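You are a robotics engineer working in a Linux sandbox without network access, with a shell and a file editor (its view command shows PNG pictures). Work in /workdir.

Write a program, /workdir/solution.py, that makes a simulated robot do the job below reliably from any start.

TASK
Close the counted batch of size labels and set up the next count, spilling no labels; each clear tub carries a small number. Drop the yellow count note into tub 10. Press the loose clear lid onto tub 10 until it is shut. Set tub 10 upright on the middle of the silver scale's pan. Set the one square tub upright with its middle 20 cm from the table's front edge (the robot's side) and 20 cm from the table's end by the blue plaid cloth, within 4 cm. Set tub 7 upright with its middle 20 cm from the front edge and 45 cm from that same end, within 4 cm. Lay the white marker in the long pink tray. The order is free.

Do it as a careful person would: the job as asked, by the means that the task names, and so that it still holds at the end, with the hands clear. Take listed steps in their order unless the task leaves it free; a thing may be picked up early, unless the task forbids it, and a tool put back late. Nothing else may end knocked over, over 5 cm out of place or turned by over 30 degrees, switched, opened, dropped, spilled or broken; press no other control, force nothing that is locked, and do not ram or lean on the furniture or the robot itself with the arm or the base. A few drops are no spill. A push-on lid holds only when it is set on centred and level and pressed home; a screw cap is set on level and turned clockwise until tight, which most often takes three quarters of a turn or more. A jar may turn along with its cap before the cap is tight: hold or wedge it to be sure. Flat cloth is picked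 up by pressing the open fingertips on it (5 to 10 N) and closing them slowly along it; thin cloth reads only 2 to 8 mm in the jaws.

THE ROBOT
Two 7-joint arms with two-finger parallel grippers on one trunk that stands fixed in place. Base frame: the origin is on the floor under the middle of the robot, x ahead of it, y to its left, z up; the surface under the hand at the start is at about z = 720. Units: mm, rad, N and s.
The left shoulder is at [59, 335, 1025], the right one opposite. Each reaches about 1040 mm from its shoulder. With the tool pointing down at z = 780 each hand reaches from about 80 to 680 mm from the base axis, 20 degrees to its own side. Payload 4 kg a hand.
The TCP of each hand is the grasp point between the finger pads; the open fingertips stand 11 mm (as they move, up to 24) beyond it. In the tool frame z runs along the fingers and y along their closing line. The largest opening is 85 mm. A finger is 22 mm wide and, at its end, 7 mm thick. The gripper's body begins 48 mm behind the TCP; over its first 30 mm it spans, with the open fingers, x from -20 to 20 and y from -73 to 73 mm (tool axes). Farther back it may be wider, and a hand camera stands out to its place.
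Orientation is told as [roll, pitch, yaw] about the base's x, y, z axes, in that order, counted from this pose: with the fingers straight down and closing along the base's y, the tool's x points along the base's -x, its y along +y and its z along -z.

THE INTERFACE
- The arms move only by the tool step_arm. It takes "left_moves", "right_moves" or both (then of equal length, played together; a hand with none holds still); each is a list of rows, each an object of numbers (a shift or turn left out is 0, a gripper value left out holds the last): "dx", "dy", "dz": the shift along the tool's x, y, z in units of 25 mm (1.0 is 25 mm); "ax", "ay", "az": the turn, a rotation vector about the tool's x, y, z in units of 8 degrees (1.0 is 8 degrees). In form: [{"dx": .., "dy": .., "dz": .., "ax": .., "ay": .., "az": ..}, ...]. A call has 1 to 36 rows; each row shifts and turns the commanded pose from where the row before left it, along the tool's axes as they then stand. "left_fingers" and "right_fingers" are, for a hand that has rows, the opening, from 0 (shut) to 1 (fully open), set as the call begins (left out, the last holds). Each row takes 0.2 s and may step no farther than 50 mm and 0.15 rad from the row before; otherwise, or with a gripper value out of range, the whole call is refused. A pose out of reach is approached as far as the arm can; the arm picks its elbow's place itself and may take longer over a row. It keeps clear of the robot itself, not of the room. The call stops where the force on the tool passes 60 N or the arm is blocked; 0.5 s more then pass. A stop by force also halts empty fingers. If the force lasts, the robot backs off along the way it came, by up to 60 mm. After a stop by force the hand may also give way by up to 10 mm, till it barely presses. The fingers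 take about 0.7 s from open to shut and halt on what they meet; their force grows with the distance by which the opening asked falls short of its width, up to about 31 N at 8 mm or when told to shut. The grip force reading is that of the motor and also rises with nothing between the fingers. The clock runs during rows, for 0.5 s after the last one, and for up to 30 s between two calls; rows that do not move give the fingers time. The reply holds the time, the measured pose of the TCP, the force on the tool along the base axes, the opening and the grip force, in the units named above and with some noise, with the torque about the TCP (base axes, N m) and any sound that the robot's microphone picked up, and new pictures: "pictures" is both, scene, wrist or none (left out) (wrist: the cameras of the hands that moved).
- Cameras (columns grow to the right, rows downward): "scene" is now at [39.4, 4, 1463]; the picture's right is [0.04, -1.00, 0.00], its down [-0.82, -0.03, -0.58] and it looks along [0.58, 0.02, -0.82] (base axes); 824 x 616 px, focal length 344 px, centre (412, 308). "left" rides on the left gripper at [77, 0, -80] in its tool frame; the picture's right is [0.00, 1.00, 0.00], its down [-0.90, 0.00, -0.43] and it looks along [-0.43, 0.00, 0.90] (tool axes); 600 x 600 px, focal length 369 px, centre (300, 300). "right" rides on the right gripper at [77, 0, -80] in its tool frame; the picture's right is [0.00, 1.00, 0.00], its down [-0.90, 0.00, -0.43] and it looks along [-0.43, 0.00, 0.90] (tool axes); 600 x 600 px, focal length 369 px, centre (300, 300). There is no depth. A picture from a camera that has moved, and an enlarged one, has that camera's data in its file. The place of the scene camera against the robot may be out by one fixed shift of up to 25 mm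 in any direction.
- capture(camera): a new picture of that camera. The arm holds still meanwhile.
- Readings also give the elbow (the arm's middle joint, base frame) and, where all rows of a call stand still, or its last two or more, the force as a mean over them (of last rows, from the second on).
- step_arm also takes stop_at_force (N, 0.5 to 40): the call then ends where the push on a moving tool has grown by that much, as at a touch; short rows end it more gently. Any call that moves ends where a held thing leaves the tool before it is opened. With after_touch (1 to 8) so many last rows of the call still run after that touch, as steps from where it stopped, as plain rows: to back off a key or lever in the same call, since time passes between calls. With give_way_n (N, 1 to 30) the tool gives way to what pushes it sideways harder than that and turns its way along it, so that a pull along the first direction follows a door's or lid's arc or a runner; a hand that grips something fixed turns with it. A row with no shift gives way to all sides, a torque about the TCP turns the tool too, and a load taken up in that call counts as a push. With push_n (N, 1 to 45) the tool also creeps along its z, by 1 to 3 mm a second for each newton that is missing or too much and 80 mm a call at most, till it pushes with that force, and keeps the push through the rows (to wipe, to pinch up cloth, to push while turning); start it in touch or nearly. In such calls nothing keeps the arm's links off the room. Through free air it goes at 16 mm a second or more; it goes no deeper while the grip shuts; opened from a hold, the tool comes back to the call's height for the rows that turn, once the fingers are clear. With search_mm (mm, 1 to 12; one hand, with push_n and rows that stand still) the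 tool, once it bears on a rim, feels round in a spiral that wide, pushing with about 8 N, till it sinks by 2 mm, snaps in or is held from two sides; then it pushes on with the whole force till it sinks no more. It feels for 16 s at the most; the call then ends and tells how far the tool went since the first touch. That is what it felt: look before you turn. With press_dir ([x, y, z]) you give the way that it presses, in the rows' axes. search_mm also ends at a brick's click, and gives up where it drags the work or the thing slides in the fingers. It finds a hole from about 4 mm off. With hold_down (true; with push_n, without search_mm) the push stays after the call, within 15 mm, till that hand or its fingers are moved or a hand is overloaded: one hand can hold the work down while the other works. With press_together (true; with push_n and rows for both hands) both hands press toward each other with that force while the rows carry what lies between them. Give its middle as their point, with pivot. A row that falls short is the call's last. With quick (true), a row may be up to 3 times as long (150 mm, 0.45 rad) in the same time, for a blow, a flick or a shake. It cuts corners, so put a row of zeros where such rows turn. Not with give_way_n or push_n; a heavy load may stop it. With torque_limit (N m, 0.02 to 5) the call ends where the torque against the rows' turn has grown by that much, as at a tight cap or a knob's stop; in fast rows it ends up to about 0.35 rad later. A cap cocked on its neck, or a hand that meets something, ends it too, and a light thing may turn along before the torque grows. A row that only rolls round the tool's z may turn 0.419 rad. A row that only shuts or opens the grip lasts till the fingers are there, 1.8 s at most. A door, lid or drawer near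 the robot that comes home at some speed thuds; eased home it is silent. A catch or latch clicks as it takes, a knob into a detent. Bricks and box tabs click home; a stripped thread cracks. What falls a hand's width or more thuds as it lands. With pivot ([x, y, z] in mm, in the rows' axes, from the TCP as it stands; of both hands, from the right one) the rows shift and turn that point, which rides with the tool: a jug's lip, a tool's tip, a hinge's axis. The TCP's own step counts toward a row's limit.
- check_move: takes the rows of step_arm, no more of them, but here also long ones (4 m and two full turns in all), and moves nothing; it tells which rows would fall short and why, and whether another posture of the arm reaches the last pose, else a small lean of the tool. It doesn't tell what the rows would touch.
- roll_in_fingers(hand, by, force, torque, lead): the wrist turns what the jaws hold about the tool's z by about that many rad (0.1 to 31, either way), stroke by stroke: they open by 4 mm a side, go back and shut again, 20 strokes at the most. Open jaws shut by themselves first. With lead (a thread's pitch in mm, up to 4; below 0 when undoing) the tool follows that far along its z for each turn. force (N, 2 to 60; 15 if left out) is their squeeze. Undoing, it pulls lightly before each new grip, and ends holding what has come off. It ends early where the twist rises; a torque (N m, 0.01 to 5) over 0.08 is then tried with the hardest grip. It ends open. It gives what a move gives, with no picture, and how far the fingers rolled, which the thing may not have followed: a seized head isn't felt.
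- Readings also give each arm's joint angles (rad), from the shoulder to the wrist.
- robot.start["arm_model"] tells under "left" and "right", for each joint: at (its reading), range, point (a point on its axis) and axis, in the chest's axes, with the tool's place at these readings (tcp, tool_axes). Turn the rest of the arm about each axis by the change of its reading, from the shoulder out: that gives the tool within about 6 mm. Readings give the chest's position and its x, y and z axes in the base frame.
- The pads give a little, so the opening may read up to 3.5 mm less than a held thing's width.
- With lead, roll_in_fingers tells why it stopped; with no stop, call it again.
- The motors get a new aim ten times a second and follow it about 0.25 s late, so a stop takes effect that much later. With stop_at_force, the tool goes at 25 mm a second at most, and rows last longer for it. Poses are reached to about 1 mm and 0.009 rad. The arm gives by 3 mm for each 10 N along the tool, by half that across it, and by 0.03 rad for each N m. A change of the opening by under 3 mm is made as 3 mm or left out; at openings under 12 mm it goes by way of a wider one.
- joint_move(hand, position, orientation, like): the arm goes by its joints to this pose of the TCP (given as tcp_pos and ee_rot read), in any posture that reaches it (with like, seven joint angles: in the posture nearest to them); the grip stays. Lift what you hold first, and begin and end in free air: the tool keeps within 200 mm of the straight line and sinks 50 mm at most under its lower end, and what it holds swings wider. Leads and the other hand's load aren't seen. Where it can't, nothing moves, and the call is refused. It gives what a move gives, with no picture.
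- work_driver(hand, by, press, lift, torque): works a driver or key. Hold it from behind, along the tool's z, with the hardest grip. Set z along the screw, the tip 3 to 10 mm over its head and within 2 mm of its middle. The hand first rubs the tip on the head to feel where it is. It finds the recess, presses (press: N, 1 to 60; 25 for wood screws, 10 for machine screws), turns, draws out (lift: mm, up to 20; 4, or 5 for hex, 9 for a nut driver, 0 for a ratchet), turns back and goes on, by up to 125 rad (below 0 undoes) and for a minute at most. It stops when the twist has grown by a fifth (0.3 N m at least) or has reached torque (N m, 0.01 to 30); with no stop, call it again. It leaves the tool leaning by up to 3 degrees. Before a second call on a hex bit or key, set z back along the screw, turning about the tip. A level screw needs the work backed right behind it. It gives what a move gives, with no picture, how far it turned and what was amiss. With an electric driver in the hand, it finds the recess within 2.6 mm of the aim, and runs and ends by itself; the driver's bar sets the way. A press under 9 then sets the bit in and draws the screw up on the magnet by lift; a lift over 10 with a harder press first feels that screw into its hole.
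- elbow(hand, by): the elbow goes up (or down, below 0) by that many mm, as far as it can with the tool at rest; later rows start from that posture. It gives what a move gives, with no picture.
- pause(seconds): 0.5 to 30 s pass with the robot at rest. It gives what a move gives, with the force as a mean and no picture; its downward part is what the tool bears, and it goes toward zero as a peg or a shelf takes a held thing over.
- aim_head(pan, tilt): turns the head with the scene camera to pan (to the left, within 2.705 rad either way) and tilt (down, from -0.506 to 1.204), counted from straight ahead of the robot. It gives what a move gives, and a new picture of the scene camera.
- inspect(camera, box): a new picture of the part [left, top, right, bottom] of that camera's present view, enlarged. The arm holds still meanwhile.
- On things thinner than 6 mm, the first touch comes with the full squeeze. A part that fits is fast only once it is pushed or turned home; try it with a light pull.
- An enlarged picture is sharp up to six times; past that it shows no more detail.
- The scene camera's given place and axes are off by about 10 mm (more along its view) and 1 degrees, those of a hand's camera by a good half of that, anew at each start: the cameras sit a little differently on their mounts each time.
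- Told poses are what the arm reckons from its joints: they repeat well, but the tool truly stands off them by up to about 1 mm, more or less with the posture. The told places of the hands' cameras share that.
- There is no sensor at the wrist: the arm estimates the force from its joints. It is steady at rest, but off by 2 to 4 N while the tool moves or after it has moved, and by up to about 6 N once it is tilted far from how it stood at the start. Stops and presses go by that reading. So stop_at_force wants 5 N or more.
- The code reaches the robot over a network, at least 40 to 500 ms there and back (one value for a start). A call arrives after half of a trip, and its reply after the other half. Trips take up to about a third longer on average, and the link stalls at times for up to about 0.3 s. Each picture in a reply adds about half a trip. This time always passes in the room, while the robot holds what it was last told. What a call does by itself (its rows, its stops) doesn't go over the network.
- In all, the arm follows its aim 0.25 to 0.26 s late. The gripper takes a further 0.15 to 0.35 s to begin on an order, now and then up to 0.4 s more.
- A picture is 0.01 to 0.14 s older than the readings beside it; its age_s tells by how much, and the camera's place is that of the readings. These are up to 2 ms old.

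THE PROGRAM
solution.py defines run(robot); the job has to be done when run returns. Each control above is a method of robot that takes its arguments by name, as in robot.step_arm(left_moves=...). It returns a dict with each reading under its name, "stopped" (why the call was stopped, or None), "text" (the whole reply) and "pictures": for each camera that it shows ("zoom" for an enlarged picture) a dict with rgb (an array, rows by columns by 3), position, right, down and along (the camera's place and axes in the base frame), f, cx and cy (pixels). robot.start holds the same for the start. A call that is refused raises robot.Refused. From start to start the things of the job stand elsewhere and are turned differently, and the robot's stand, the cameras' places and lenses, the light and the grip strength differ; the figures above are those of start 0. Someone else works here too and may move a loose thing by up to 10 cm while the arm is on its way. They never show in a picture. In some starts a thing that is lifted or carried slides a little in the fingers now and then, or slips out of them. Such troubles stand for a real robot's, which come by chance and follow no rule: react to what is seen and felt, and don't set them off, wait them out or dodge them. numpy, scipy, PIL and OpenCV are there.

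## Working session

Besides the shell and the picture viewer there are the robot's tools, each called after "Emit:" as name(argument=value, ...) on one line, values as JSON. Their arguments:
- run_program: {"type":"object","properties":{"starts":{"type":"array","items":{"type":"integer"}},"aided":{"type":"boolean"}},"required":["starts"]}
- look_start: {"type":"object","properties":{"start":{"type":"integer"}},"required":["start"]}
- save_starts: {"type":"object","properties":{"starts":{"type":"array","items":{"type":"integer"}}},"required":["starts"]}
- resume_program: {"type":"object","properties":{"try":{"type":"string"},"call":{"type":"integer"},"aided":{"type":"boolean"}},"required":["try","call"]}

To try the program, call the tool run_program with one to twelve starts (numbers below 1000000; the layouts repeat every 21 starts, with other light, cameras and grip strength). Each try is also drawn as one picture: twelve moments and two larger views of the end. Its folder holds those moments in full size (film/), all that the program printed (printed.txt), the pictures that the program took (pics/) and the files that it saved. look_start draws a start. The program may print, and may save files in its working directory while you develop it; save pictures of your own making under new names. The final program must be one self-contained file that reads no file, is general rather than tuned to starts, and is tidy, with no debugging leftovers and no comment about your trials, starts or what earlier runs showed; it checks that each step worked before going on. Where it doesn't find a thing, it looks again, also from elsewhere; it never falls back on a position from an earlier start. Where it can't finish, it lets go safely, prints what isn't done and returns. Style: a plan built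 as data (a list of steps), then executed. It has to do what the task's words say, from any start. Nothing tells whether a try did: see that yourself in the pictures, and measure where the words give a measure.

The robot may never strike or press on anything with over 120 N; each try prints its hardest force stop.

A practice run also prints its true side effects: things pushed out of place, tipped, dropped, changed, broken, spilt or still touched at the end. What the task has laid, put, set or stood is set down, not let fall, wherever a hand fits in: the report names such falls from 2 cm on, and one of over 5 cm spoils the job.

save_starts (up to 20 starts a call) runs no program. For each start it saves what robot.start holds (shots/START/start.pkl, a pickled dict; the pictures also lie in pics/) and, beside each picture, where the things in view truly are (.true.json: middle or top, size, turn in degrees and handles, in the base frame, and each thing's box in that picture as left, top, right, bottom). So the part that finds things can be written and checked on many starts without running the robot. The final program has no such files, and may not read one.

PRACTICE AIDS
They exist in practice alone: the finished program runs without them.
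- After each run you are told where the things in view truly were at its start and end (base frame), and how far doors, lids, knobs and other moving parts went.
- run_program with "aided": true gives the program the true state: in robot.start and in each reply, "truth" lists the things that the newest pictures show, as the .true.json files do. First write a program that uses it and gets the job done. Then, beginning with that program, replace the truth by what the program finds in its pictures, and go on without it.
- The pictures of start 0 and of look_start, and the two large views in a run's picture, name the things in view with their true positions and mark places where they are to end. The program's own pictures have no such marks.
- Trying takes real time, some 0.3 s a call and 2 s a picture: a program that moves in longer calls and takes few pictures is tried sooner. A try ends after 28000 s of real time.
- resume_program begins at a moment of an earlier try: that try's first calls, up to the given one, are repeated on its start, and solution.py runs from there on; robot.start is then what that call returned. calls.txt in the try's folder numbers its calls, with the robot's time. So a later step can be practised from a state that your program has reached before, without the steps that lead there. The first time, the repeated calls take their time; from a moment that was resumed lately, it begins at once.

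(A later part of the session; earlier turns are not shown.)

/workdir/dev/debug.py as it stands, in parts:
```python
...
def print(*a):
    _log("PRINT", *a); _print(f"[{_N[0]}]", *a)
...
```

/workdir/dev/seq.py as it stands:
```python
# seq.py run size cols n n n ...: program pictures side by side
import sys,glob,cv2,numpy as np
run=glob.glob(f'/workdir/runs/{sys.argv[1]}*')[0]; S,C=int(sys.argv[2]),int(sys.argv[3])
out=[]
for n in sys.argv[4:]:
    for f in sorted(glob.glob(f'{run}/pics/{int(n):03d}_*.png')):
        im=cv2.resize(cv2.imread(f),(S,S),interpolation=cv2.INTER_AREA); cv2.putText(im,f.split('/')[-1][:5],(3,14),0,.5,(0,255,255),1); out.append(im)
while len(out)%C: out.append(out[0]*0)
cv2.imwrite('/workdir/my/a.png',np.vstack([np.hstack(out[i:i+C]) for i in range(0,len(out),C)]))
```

View /workdir/my/ends115.png

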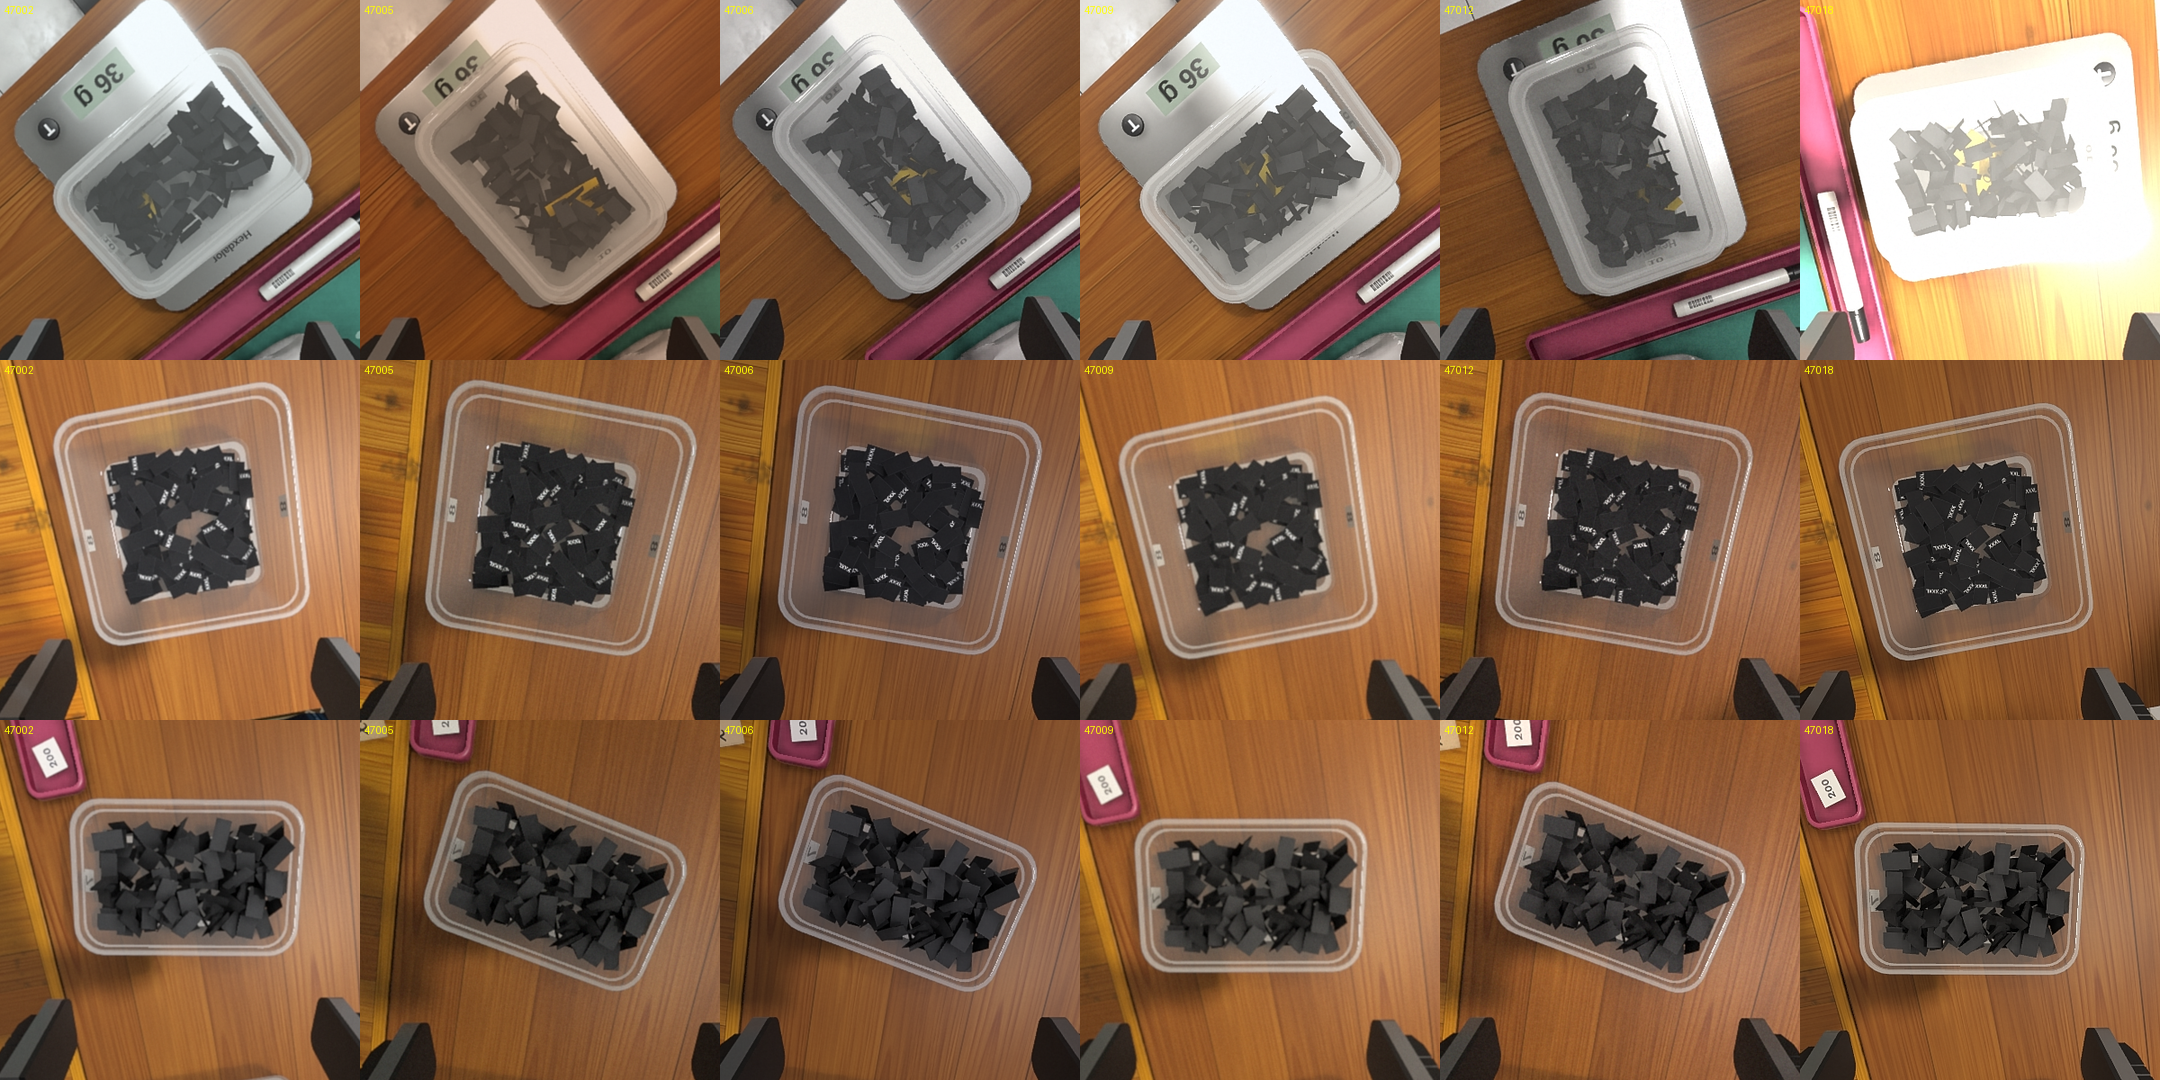

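View /workdir/my/last115.png

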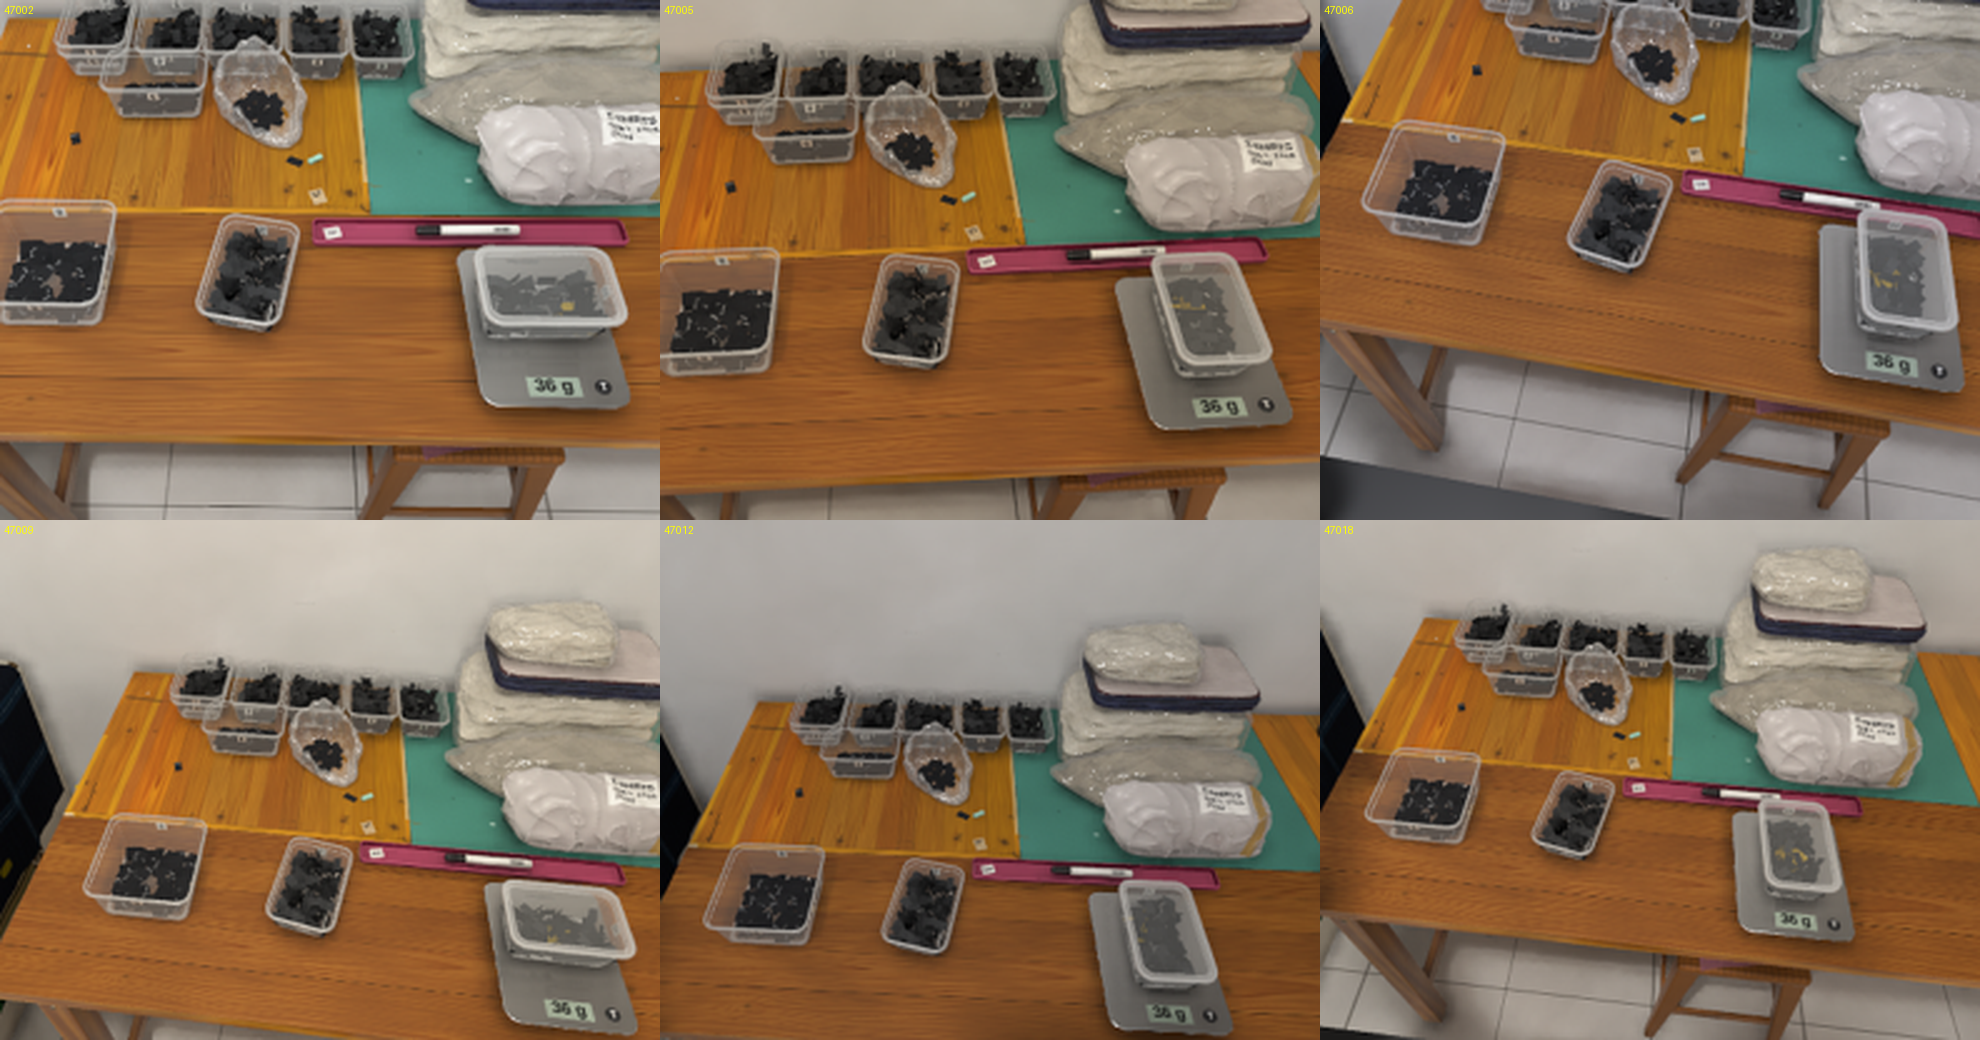

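View /workdir/my/loose115.png

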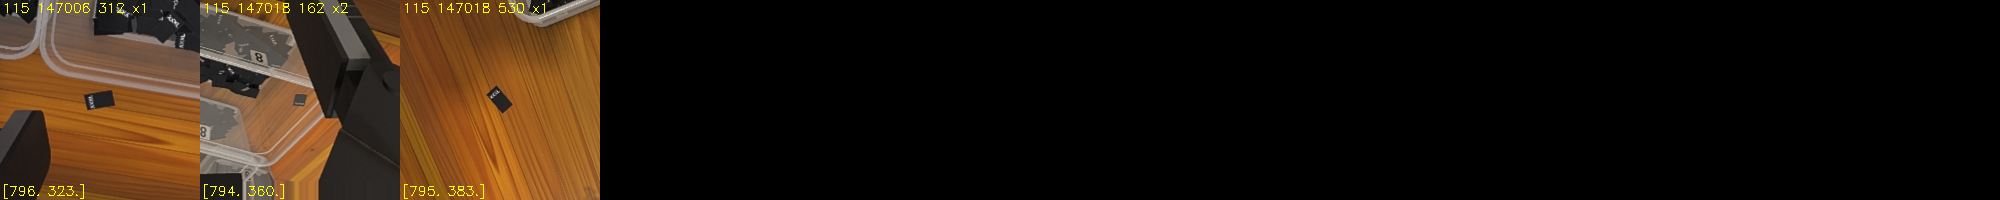

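```bash
cd /workdir && python3 dev/seq.py 115_start147018 280 7 272 313 317 320 322 325 329 331 334 337 339 342 345 347 403 405 409 412 450 454 456 459 462 464 467 484 496 498 508 510 513 551 554 557 559
```

```text
(no output)
```

View /workdir/my/a.png

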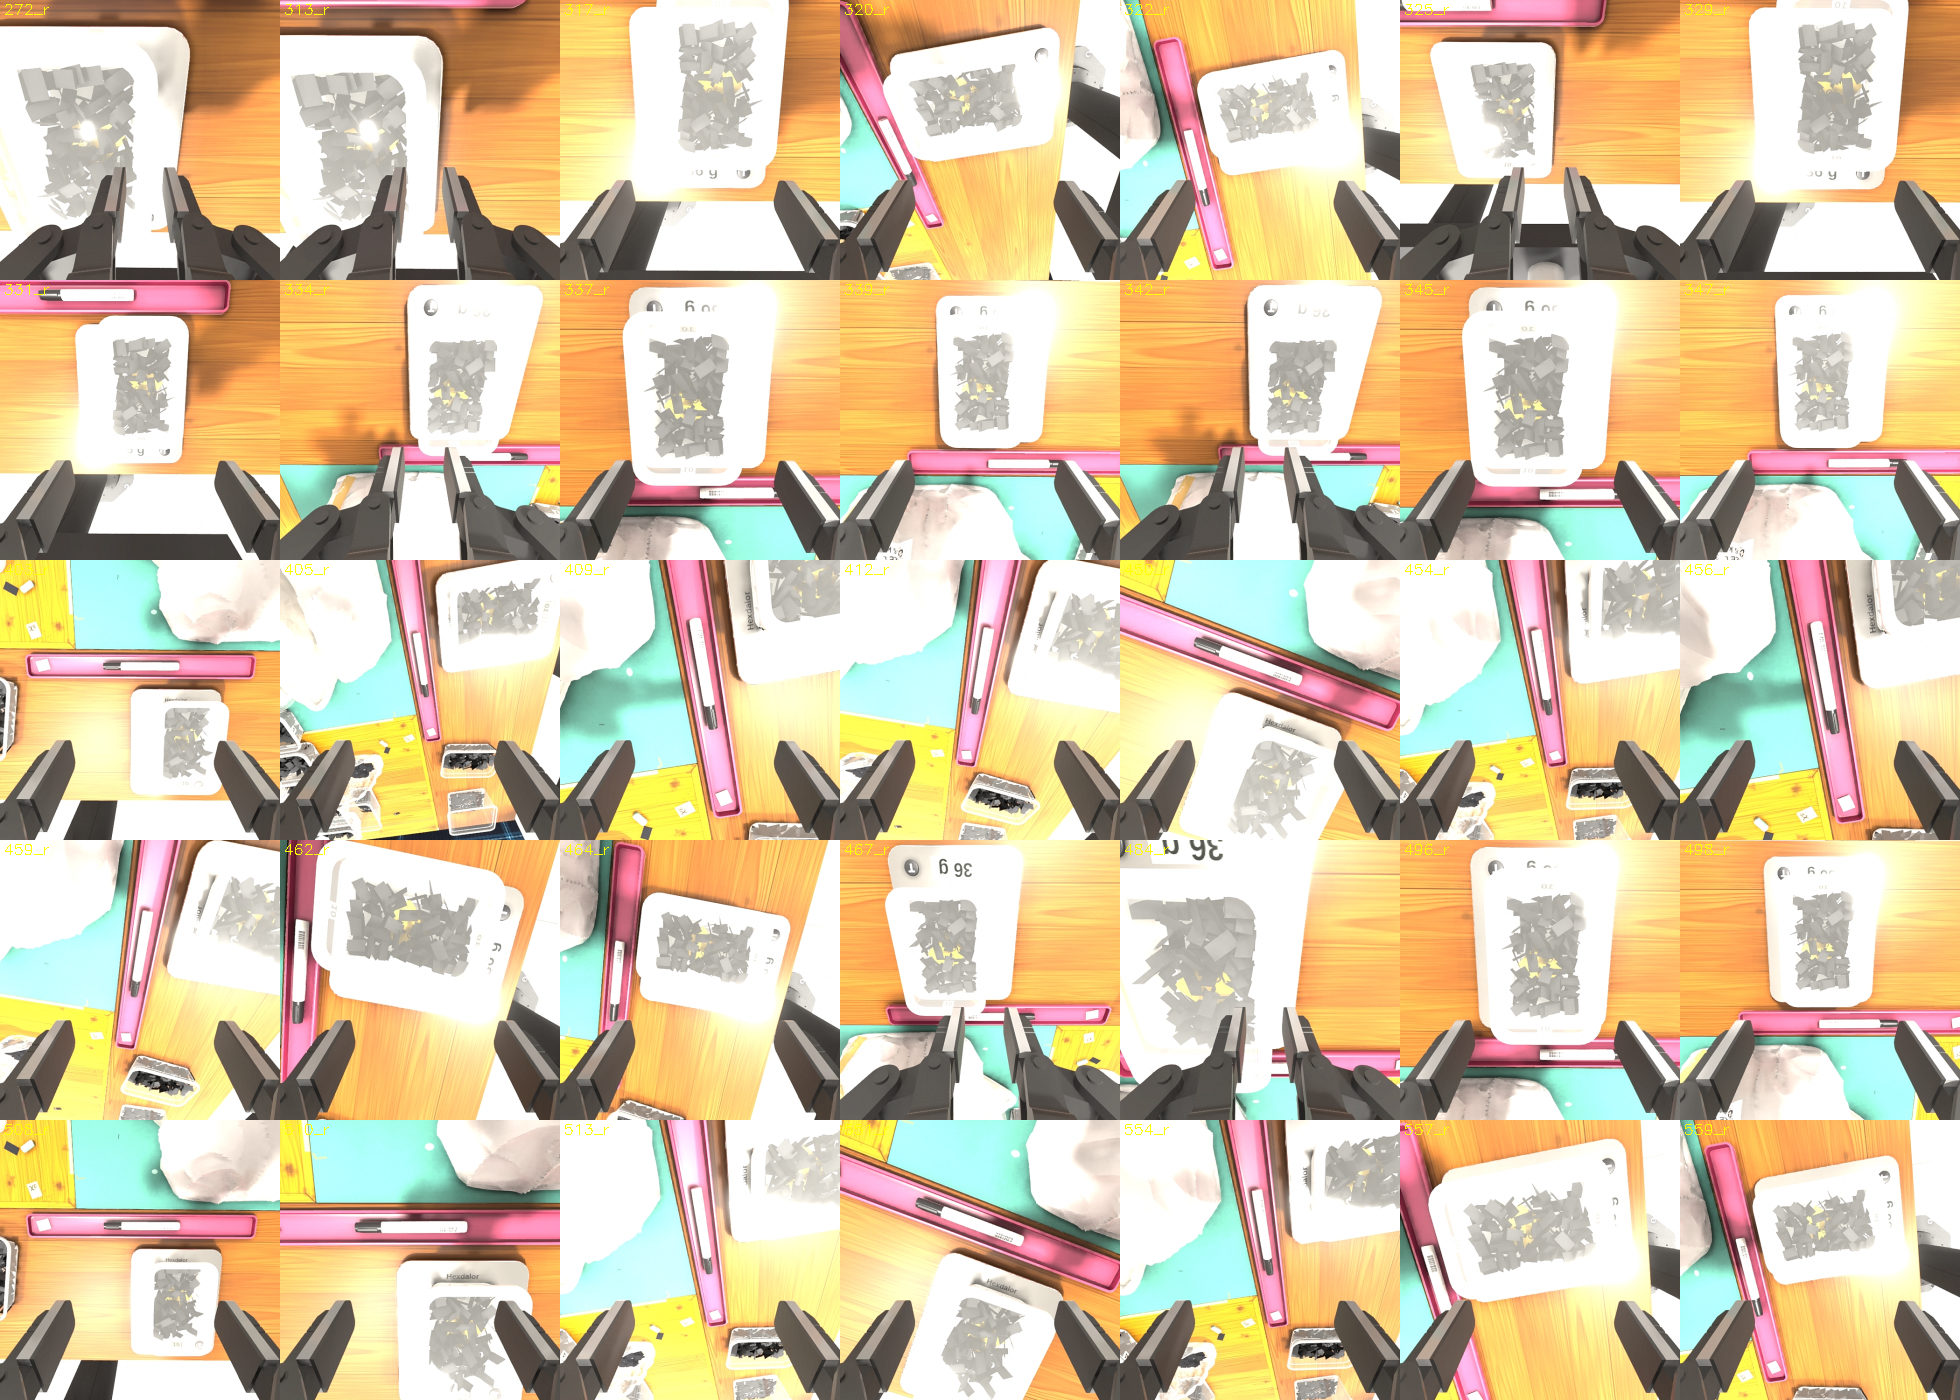

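```bash
cd /workdir && cat > /tmp/sat.py <<'EOF'
import glob,cv2,numpy as np
from multiprocessing import Pool
def f(run):
    o={}
    for s in ('left','right'):
        fs=sorted(glob.glob(f'{run}/pics/*_{s}.png'))
        v=[(np.mean(cv2.imread(x)[::4,::4].min(2)>=250)) for x in fs[::2]]
        o[s]=(np.median(v),np.max(v)) if v else (0,0)
    return run,o
runs=[r for r in sorted(glob.glob('runs/*')) if len(glob.glob(r+'/pics/*.png'))>50]
R=Pool(4).map(f,runs)
R.sort(key=lambda r:-max(r[1]['left'][0],r[1]['right'][0]))
print(len(R))
for run,o in R[:12]: print(run,{k:np.round(v,3).tolist() for k,v in o.items()})
print()
R.sort(key=lambda r:-max(r[1]['left'][1],r[1]['right'][1]))
for run,o in R[:12]: print(run,{k:np.round(v,3).tolist() for k,v in o.items()})
EOF
python3 /tmp/sat.py; python3 dev/seq.py 115_start147018 280 7 0 5 9 13 16 20 23 27 31 35 38 42 45 48 51 55 63 85 87 90 94 242 246 251 415 418
```

```text
119
runs/115_start147018 {'left': [0.0, 0.002], 'right': [0.261, 0.355]}
runs/021_start17 {'left': [0.0, 0.0], 'right': [0.03, 0.056]}
runs/103_start84018 {'left': [0.0, 0.006], 'right': [0.027, 0.058]}
runs/092_start21001 {'left': [0.0, 0.001], 'right': [0.023, 0.048]}
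runs/061_start8415 {'left': [0.001, 0.005], 'right': [0.021, 0.055]}
runs/035_start1051 {'left': [0.002, 0.033], 'right': [0.017, 0.053]}
runs/095_start63003 {'left': [0.007, 0.119], 'right': [0.016, 0.072]}
runs/091_start21001 {'left': [0.0, 0.001], 'right': [0.015, 0.052]}
runs/050_start3039 {'left': [0.0, 0.0], 'right': [0.013, 0.045]}
runs/035_start1058 {'left': [0.0, 0.0], 'right': [0.013, 0.051]}
runs/103_start84019 {'left': [0.0, 0.0], 'right': [0.012, 0.052]}
runs/037_start2026 {'left': [0.007, 0.064], 'right': [0.012, 0.069]}

runs/115_start147018 {'left': [0.0, 0.002], 'right': [0.261, 0.355]}
runs/095_start63003 {'left': [0.007, 0.119], 'right': [0.016, 0.072]}
runs/104_start84001 {'left': [0.004, 0.087], 'right': [0.0, 0.033]}
runs/078_start2019 {'left': [0.007, 0.069], 'right': [0.0, 0.006]}
runs/037_start2026 {'left': [0.007, 0.064], 'right': [0.012, 0.069]}
runs/080_start10509 {'left': [0.0, 0.002], 'right': [0.001, 0.065]}
runs/021_start0 {'left': [0.0, 0.003], 'right': [0.002, 0.063]}
runs/060_start6308 {'left': [0.0, 0.0], 'right': [0.0, 0.063]}
runs/103_start84008 {'left': [0.0, 0.001], 'right': [0.004, 0.06]}
runs/013_start8 {'left': [0.0, 0.003], 'right': [0.003, 0.06]}
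runs/050_start3030 {'left': [0.0, 0.001], 'right': [0.0, 0.06]}
runs/087_start21011 {'left': [0.0, 0.003], 'right': [0.009, 0.06]}
```

View /workdir/my/a.png

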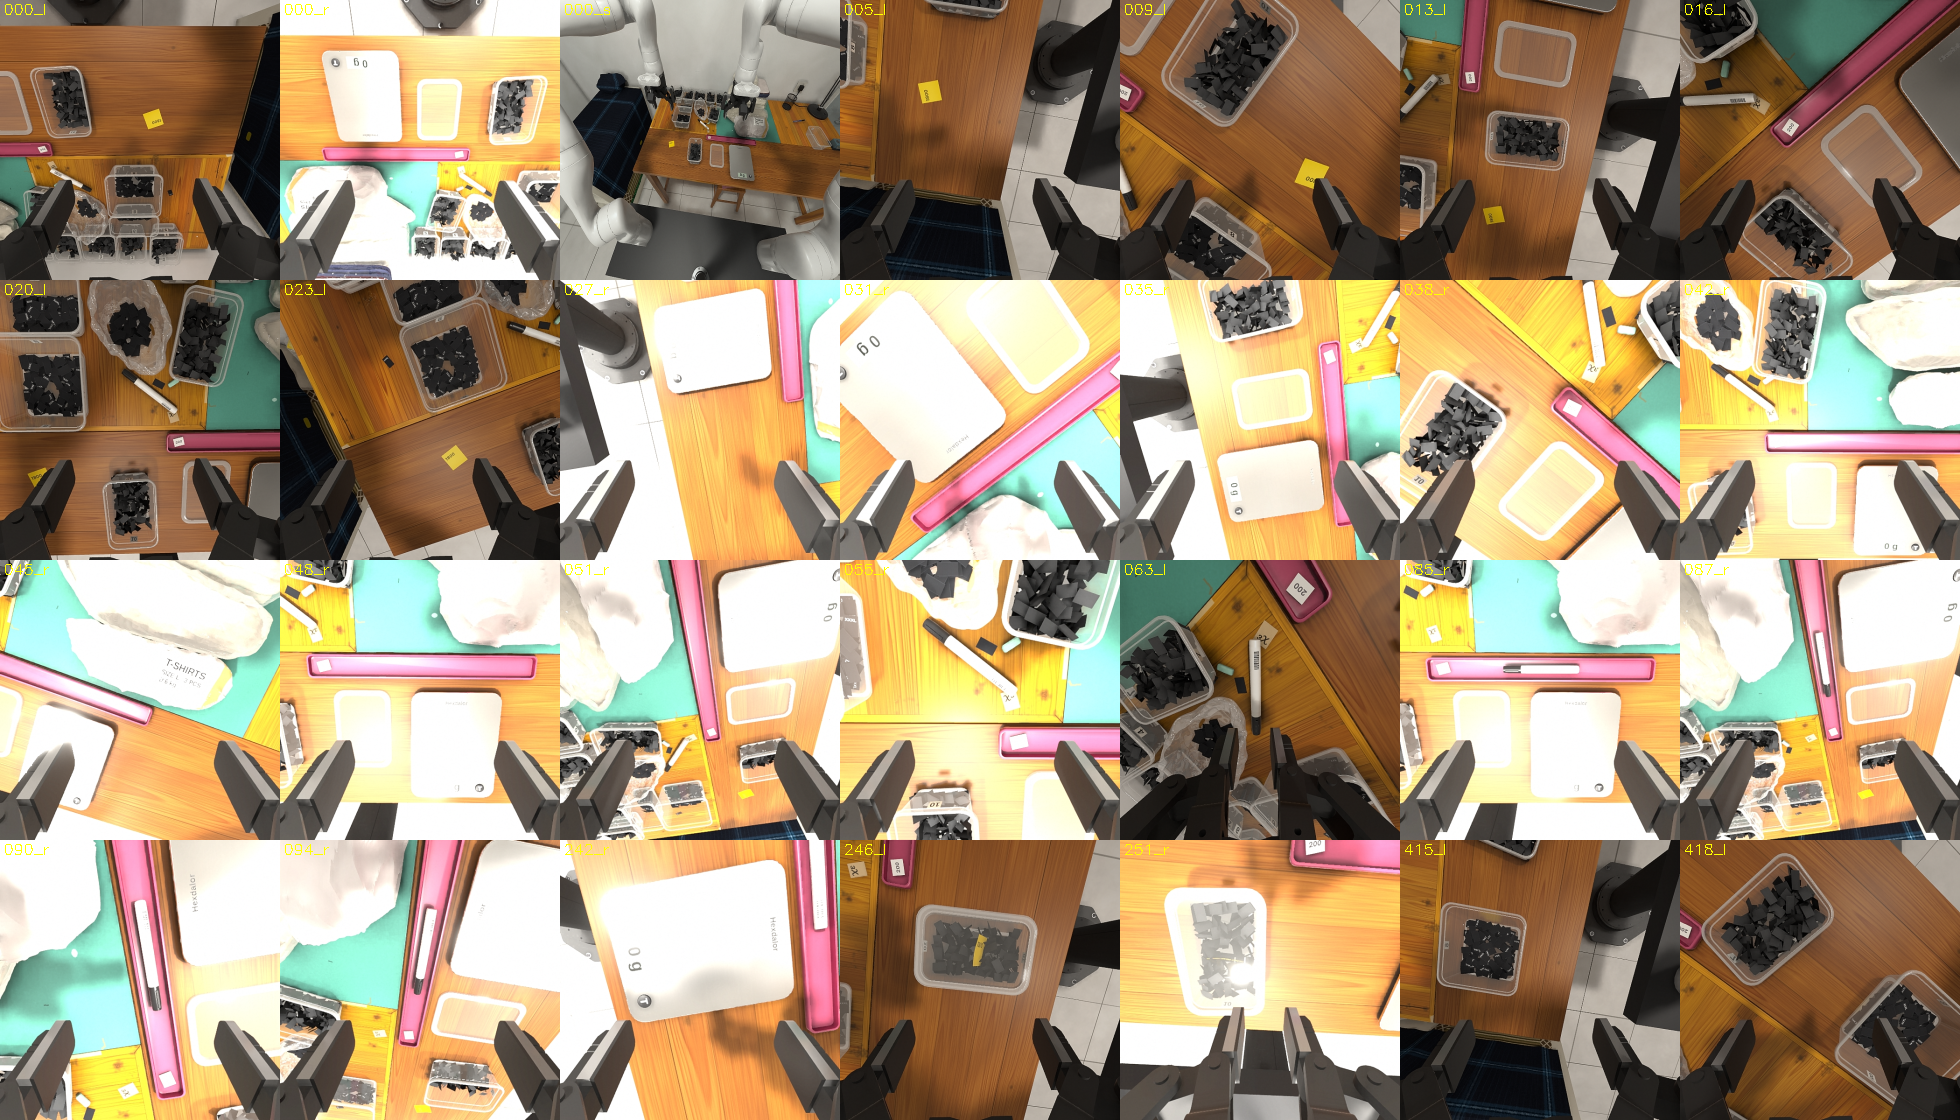

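Emit:
save_starts(starts=[200000,200001,200002,200003,200004,200005,200006,200007,200008,200009,200010,200011,200012,200013,200014,200015,200016,200017,200018,200019])

```text
shots/200000: start.pkl, pics/000_scene.true.json, pics/000_right.true.json, pics/000_left.true.json
shots/200001: start.pkl, pics/000_scene.true.json, pics/000_right.true.json, pics/000_left.true.json
shots/200002: start.pkl, pics/000_scene.true.json, pics/000_right.true.json, pics/000_left.true.json
shots/200003: start.pkl, pics/000_scene.true.json, pics/000_right.true.json, pics/000_left.true.json
shots/200004: start.pkl, pics/000_scene.true.json, pics/000_right.true.json, pics/000_left.true.json
shots/200005: start.pkl, pics/000_scene.true.json, pics/000_right.true.json, pics/000_left.true.json
shots/200006: start.pkl, pics/000_scene.true.json, pics/000_right.true.json, pics/000_left.true.json
shots/200007: start.pkl, pics/000_scene.true.json, pics/000_right.true.json, pics/000_left.true.json
shots/200008: start.pkl, pics/000_scene.true.json, pics/000_right.true.json, pics/000_left.true.json
shots/200009: start.pkl, pics/000_scene.true.json, pics/000_right.true.json, pics/000_left.true.json
shots/200010: start.pkl, pics/000_scene.true.json, pics/000_right.true.json, pics/000_left.true.json
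shots/200011: start.pkl, pics/000_scene.true.json, pics/000_right.true.json, pics/000_left.true.json
shots/200012: start.pkl, pics/000_scene.true.json, pics/000_right.true.json, pics/000_left.true.json
shots/200013: start.pkl, pics/000_scene.true.json, pics/000_right.true.json, pics/000_left.true.json
shots/200014: start.pkl, pics/000_scene.true.json, pics/000_right.true.json, pics/000_left.true.json
shots/200015: start.pkl, pics/000_scene.true.json, pics/000_right.true.json, pics/000_left.true.json
shots/200016: start.pkl, pics/000_scene.true.json, pics/000_right.true.json, pics/000_left.true.json
shots/200017: start.pkl, pics/000_scene.true.json, pics/000_right.true.json, pics/000_left.true.json
shots/200018: start.pkl, pics/000_scene.true.json, pics/000_right.true.json, pics/000_left.true.json
shots/200019: start.pkl, pics/000_scene.true.json, pics/000_right.true.json, pics/000_left.true.json
```

```bash
cd /workdir; ls shots | wc -l; ls shots/200000 shots/200000/pics
```

```text
60
shots/200000:
pics
start.pkl

shots/200000/pics:
000_left.json
000_left.png
000_left.true.json
000_right.json
000_right.png
000_right.true.json
000_scene.json
000_scene.png
000_scene.true.json
```

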